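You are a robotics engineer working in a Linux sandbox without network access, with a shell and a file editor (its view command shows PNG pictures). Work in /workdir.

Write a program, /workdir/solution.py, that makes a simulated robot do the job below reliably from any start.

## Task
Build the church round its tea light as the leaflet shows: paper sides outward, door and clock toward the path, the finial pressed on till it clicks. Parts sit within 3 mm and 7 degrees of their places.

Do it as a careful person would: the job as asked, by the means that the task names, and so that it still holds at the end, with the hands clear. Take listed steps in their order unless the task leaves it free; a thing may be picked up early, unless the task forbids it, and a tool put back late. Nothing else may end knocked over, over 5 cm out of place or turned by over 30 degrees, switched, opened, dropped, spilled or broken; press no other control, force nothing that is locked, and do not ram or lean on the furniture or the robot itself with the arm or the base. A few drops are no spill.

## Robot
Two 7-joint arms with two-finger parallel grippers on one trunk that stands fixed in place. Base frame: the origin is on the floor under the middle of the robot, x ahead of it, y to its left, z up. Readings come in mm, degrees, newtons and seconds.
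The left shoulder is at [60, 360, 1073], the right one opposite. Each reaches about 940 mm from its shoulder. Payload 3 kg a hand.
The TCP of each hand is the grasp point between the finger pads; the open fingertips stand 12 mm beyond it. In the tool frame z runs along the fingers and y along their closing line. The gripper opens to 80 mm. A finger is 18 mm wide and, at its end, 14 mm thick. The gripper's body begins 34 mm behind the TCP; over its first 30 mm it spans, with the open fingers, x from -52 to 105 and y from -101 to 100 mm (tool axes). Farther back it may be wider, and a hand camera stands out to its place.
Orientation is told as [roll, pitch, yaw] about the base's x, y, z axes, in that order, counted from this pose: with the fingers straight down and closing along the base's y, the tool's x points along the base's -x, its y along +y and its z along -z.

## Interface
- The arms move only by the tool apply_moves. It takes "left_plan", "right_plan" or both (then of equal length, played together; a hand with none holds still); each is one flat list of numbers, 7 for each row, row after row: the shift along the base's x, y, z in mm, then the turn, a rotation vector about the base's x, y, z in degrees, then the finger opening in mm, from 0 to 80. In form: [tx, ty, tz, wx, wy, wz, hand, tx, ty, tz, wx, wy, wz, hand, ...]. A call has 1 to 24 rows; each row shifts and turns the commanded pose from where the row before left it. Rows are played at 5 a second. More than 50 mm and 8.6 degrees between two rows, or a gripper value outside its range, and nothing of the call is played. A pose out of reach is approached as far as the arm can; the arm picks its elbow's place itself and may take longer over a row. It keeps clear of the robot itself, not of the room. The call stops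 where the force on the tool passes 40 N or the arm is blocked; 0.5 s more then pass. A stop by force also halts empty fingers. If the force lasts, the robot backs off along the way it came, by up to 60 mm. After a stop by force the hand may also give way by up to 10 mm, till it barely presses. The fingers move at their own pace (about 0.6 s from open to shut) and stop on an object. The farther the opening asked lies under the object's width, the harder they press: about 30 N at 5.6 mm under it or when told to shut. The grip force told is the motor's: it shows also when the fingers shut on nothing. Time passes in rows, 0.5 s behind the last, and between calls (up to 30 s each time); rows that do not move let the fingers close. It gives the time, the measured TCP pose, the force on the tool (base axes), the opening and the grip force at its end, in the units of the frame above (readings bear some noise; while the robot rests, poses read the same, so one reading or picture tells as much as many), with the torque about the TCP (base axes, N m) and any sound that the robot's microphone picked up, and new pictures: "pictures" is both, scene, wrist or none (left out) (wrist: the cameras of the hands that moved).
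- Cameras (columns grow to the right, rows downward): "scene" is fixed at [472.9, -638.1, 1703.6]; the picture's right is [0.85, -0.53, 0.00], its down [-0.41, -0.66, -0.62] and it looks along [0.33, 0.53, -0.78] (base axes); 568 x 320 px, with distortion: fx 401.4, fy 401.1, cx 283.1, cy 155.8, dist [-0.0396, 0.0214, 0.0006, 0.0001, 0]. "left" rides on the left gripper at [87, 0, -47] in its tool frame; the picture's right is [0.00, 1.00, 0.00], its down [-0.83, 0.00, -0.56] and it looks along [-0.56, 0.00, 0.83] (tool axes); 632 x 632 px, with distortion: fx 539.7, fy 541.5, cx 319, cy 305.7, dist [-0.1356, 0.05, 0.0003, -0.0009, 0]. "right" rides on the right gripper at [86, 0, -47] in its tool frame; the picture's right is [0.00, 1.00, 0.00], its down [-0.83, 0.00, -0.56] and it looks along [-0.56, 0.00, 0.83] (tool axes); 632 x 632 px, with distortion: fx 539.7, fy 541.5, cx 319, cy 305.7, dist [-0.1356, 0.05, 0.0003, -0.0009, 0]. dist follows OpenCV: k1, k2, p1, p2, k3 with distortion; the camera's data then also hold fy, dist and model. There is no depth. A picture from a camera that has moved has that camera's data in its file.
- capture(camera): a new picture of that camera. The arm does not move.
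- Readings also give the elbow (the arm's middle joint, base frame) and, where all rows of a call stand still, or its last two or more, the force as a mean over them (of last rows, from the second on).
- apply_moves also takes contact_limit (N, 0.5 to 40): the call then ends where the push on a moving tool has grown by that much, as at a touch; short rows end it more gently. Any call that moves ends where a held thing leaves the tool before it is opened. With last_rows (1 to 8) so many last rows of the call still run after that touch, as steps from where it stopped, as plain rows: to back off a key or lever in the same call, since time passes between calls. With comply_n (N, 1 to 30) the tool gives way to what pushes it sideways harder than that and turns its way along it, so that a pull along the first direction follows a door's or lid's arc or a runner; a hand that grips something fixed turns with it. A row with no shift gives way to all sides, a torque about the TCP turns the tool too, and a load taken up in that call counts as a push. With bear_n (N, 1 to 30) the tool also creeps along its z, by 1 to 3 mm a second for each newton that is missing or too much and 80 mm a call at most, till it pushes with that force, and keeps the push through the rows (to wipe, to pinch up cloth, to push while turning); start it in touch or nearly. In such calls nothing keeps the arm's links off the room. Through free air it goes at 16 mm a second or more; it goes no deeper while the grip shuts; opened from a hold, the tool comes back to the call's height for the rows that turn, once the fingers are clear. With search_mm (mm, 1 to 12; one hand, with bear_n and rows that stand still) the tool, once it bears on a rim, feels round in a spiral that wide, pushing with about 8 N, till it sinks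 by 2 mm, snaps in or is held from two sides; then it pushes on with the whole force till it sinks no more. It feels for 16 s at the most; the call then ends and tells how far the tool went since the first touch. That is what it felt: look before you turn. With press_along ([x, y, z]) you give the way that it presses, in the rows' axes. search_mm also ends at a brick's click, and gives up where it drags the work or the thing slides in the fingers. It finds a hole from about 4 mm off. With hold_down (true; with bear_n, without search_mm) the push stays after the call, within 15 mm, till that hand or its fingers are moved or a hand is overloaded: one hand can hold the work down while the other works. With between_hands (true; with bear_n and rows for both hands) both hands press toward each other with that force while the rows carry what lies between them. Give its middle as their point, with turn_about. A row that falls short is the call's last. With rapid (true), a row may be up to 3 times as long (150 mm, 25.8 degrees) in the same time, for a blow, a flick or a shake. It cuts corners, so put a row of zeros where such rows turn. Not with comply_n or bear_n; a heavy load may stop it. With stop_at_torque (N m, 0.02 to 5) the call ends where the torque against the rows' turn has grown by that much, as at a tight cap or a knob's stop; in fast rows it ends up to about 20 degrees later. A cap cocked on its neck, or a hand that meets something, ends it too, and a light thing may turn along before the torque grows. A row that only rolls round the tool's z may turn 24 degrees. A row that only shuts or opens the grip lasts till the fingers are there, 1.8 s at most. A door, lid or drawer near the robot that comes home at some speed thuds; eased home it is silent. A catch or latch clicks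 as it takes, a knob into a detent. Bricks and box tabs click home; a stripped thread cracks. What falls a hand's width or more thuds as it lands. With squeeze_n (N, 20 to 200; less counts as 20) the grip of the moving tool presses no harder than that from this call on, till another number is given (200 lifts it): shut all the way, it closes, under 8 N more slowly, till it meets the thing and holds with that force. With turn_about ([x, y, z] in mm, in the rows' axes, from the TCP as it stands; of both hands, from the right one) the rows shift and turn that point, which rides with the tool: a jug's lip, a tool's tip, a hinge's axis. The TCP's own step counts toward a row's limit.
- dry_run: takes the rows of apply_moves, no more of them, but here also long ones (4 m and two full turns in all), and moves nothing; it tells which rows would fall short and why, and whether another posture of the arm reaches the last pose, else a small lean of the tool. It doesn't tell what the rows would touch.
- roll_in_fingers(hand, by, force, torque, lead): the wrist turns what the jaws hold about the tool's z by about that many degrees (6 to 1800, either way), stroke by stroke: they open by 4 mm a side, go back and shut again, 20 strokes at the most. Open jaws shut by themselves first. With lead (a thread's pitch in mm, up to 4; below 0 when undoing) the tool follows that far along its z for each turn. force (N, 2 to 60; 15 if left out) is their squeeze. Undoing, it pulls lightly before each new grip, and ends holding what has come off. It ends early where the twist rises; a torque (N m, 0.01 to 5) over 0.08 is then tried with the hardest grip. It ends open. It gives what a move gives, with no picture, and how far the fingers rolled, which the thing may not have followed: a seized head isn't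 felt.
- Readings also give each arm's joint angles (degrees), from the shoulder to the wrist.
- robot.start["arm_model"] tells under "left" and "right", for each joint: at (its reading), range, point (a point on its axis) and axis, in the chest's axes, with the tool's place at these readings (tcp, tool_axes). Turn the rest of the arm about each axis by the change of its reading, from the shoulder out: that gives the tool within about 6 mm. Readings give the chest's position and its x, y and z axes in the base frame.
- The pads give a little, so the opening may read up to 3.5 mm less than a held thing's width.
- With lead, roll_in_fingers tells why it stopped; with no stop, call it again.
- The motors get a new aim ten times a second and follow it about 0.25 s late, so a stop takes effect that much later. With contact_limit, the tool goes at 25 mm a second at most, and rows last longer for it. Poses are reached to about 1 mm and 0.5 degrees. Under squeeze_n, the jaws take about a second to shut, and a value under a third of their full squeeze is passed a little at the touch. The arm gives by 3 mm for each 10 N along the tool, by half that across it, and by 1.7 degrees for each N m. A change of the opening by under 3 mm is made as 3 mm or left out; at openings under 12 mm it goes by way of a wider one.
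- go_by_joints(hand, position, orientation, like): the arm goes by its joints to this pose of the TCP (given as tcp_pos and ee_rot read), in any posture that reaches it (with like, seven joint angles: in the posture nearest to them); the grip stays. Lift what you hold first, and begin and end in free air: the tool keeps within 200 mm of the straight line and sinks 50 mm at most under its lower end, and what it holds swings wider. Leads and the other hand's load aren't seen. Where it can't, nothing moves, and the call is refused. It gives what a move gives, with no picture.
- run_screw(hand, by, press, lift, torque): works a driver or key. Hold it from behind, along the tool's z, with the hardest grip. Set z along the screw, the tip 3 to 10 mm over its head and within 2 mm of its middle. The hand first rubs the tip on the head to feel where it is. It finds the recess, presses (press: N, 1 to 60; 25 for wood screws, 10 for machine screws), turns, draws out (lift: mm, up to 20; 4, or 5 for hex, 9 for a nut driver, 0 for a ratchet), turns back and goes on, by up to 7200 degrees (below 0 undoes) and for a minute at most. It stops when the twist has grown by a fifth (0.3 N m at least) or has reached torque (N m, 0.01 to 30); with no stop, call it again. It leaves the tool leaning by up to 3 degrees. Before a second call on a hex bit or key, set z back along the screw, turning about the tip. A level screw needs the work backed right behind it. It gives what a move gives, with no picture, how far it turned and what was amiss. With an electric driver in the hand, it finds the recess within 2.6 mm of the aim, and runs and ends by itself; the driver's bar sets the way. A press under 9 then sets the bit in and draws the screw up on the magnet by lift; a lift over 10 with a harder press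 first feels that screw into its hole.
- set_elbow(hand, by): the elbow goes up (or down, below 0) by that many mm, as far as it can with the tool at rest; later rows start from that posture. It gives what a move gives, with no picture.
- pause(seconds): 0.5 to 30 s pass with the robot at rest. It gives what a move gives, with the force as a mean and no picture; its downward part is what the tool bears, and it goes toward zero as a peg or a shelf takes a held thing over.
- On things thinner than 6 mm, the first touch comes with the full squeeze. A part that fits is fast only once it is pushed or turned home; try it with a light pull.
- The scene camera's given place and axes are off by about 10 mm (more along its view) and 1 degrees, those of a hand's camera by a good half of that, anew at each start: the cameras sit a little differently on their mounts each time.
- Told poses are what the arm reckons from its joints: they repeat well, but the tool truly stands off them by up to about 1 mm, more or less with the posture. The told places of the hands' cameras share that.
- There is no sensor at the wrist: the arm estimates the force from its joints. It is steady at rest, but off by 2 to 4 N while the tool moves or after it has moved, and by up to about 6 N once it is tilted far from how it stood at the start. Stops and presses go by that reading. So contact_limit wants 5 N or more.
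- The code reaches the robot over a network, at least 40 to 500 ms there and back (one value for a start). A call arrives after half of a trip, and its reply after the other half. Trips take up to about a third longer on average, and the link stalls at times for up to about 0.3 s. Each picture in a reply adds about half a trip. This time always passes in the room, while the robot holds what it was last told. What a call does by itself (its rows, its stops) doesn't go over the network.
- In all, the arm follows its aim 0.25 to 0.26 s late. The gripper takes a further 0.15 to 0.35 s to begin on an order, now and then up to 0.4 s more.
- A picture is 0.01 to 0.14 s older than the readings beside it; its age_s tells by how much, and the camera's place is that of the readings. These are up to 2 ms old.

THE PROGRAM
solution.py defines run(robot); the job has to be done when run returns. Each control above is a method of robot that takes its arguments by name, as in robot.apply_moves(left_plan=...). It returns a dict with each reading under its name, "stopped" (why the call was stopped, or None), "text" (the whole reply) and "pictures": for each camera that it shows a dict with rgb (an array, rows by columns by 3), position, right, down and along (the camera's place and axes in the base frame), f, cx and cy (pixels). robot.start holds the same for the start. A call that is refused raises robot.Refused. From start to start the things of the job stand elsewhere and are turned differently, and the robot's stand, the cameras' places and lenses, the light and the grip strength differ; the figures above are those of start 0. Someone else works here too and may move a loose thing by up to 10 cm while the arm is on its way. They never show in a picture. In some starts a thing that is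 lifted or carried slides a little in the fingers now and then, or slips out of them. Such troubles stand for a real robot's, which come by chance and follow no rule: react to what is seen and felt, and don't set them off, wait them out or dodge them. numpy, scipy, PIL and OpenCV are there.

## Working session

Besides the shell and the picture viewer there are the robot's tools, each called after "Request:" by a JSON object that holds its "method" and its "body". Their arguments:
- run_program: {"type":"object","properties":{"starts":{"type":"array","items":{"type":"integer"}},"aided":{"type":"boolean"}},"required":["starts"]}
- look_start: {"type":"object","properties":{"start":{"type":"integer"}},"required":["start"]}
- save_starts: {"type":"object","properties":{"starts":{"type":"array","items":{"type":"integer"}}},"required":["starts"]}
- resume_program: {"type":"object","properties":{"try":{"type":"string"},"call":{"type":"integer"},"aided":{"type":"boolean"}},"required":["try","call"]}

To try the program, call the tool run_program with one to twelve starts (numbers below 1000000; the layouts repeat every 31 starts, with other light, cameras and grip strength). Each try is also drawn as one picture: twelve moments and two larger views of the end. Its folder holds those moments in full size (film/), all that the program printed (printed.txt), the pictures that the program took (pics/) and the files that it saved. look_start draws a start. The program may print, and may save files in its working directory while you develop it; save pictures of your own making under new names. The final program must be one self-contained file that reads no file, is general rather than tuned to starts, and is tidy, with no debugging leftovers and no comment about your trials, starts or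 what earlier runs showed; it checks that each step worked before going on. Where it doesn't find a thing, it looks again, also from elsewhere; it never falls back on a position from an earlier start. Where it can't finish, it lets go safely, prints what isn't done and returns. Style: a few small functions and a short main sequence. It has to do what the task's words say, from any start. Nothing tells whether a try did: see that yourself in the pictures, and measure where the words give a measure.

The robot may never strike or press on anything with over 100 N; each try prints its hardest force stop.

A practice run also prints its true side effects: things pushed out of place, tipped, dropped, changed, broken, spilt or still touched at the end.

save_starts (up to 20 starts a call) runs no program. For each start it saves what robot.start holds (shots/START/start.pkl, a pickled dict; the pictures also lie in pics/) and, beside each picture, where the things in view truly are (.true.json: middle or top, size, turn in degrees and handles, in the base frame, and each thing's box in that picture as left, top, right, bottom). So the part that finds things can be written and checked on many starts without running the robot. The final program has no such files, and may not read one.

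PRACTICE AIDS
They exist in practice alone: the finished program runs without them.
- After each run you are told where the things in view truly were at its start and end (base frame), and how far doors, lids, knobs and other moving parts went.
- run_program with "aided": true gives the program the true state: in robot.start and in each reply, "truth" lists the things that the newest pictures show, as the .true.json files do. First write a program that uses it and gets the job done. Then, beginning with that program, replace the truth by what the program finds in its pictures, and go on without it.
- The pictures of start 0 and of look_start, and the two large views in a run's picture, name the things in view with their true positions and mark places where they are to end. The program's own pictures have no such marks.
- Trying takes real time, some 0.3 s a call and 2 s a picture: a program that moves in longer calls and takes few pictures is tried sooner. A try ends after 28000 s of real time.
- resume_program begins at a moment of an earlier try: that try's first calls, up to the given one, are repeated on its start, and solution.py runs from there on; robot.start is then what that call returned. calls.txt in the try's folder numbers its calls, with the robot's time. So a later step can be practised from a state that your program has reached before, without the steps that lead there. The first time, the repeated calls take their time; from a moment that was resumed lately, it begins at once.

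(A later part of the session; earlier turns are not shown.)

View /workdir/my/hid1.png

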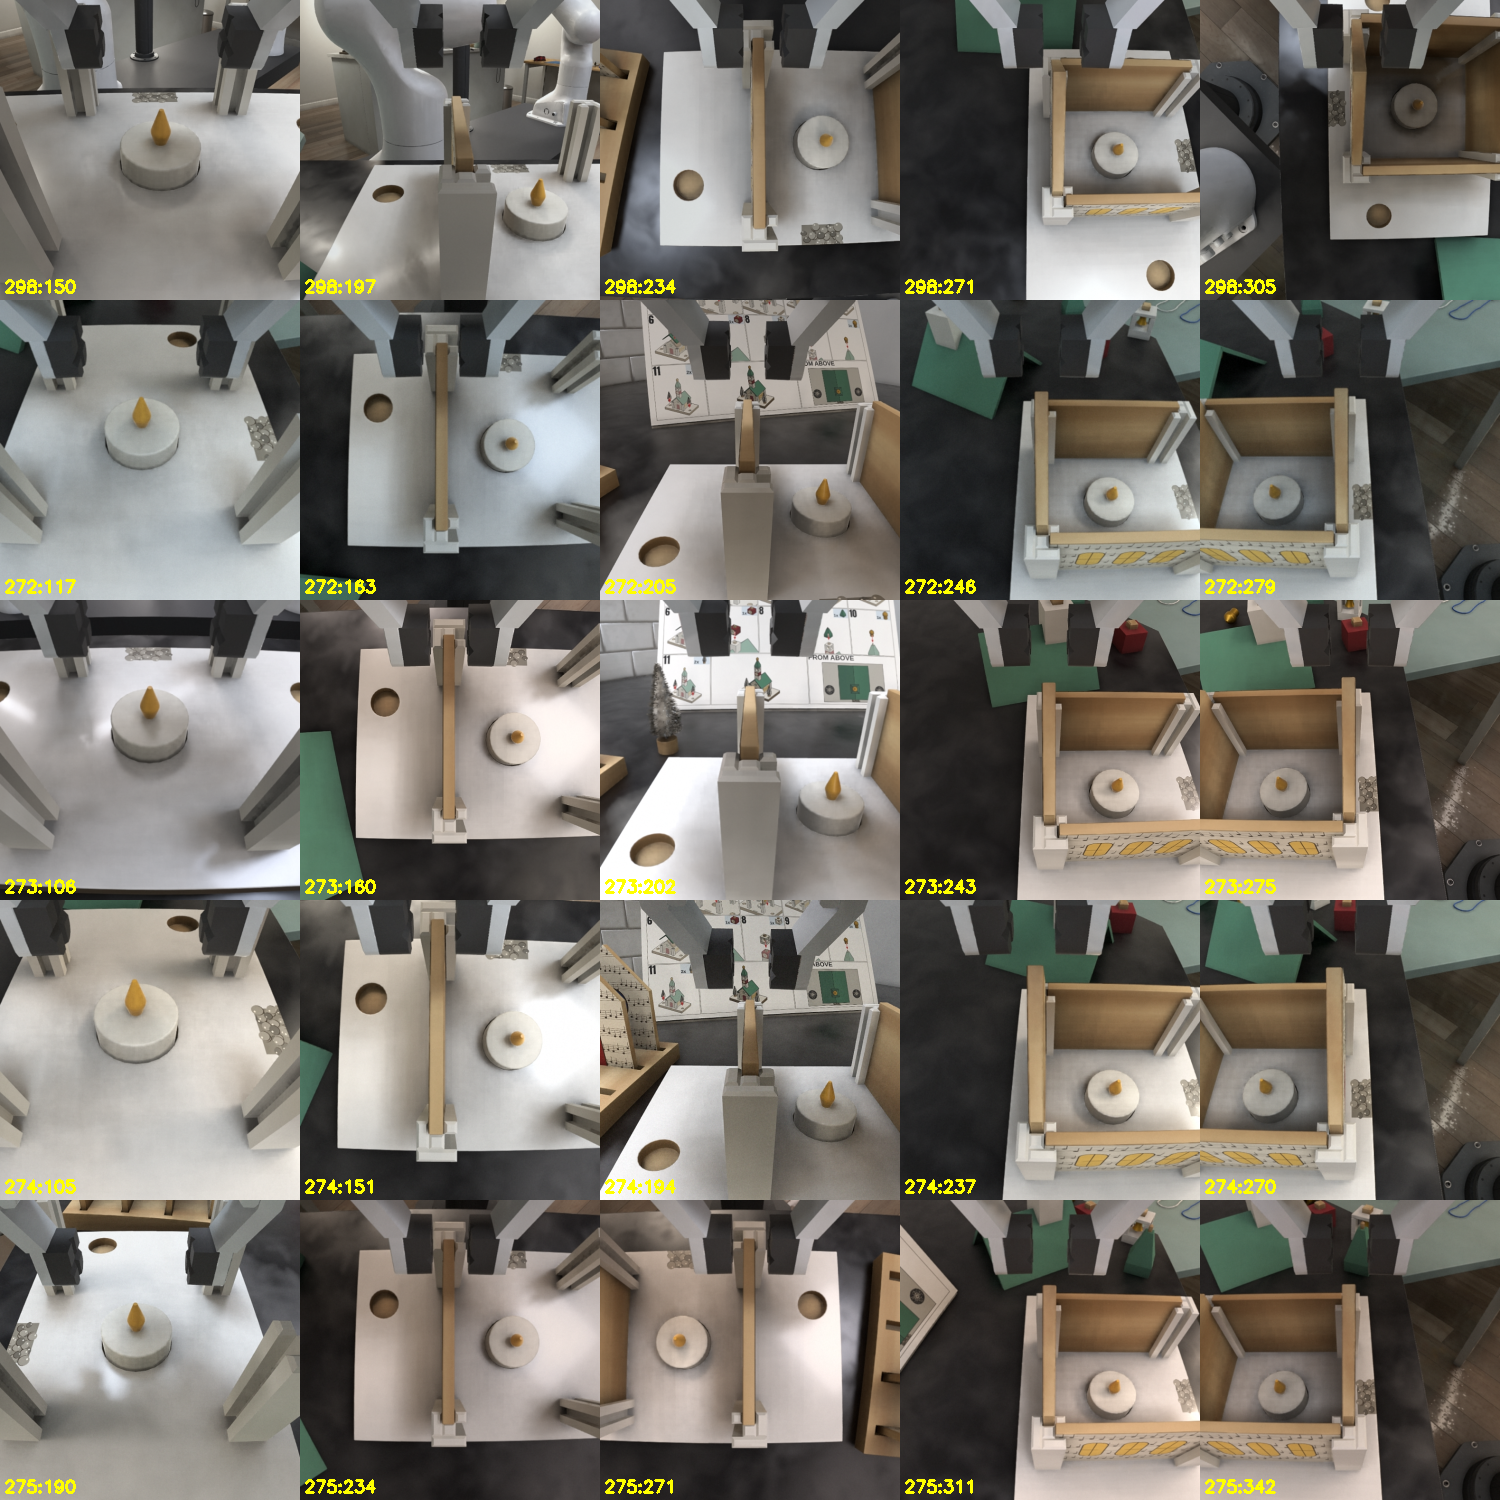

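View /workdir/my/hid2.png

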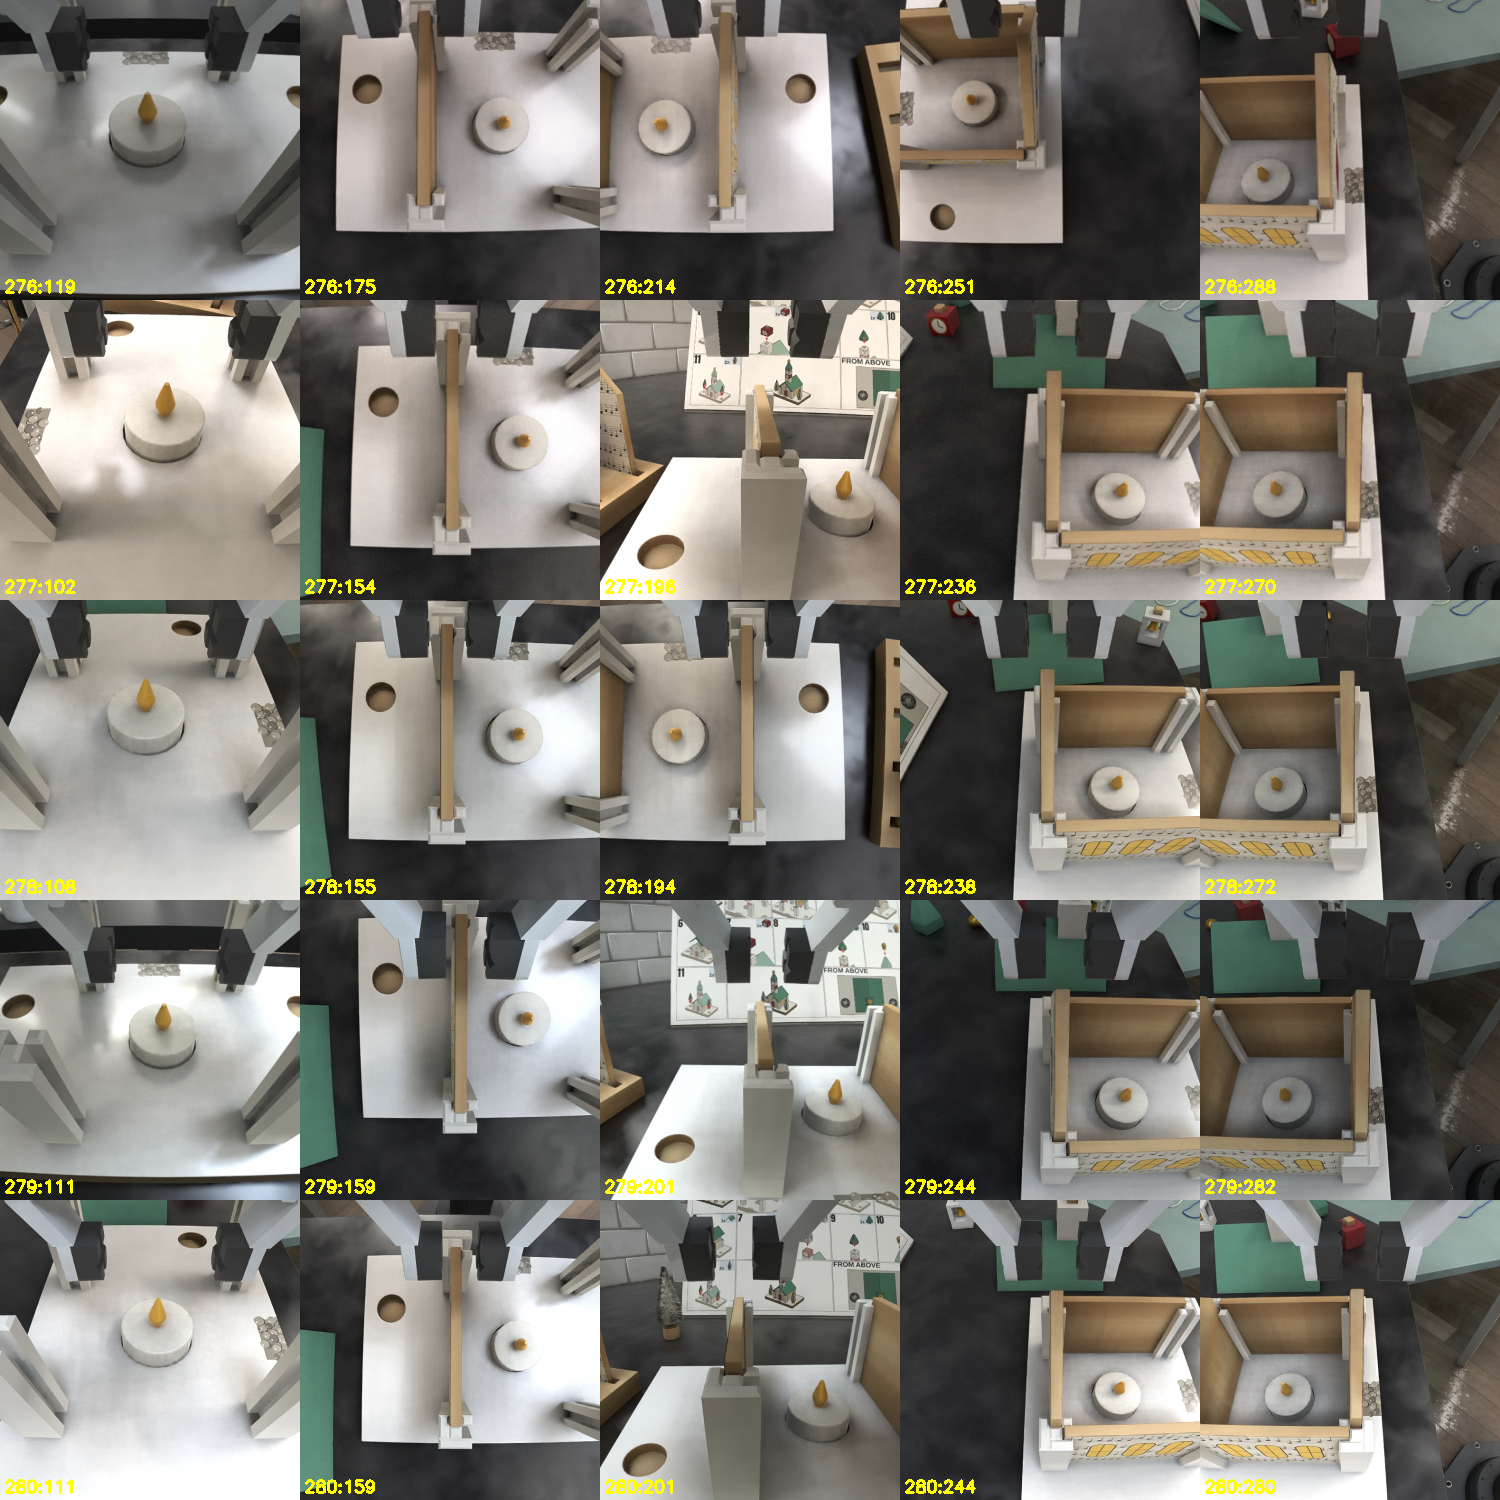

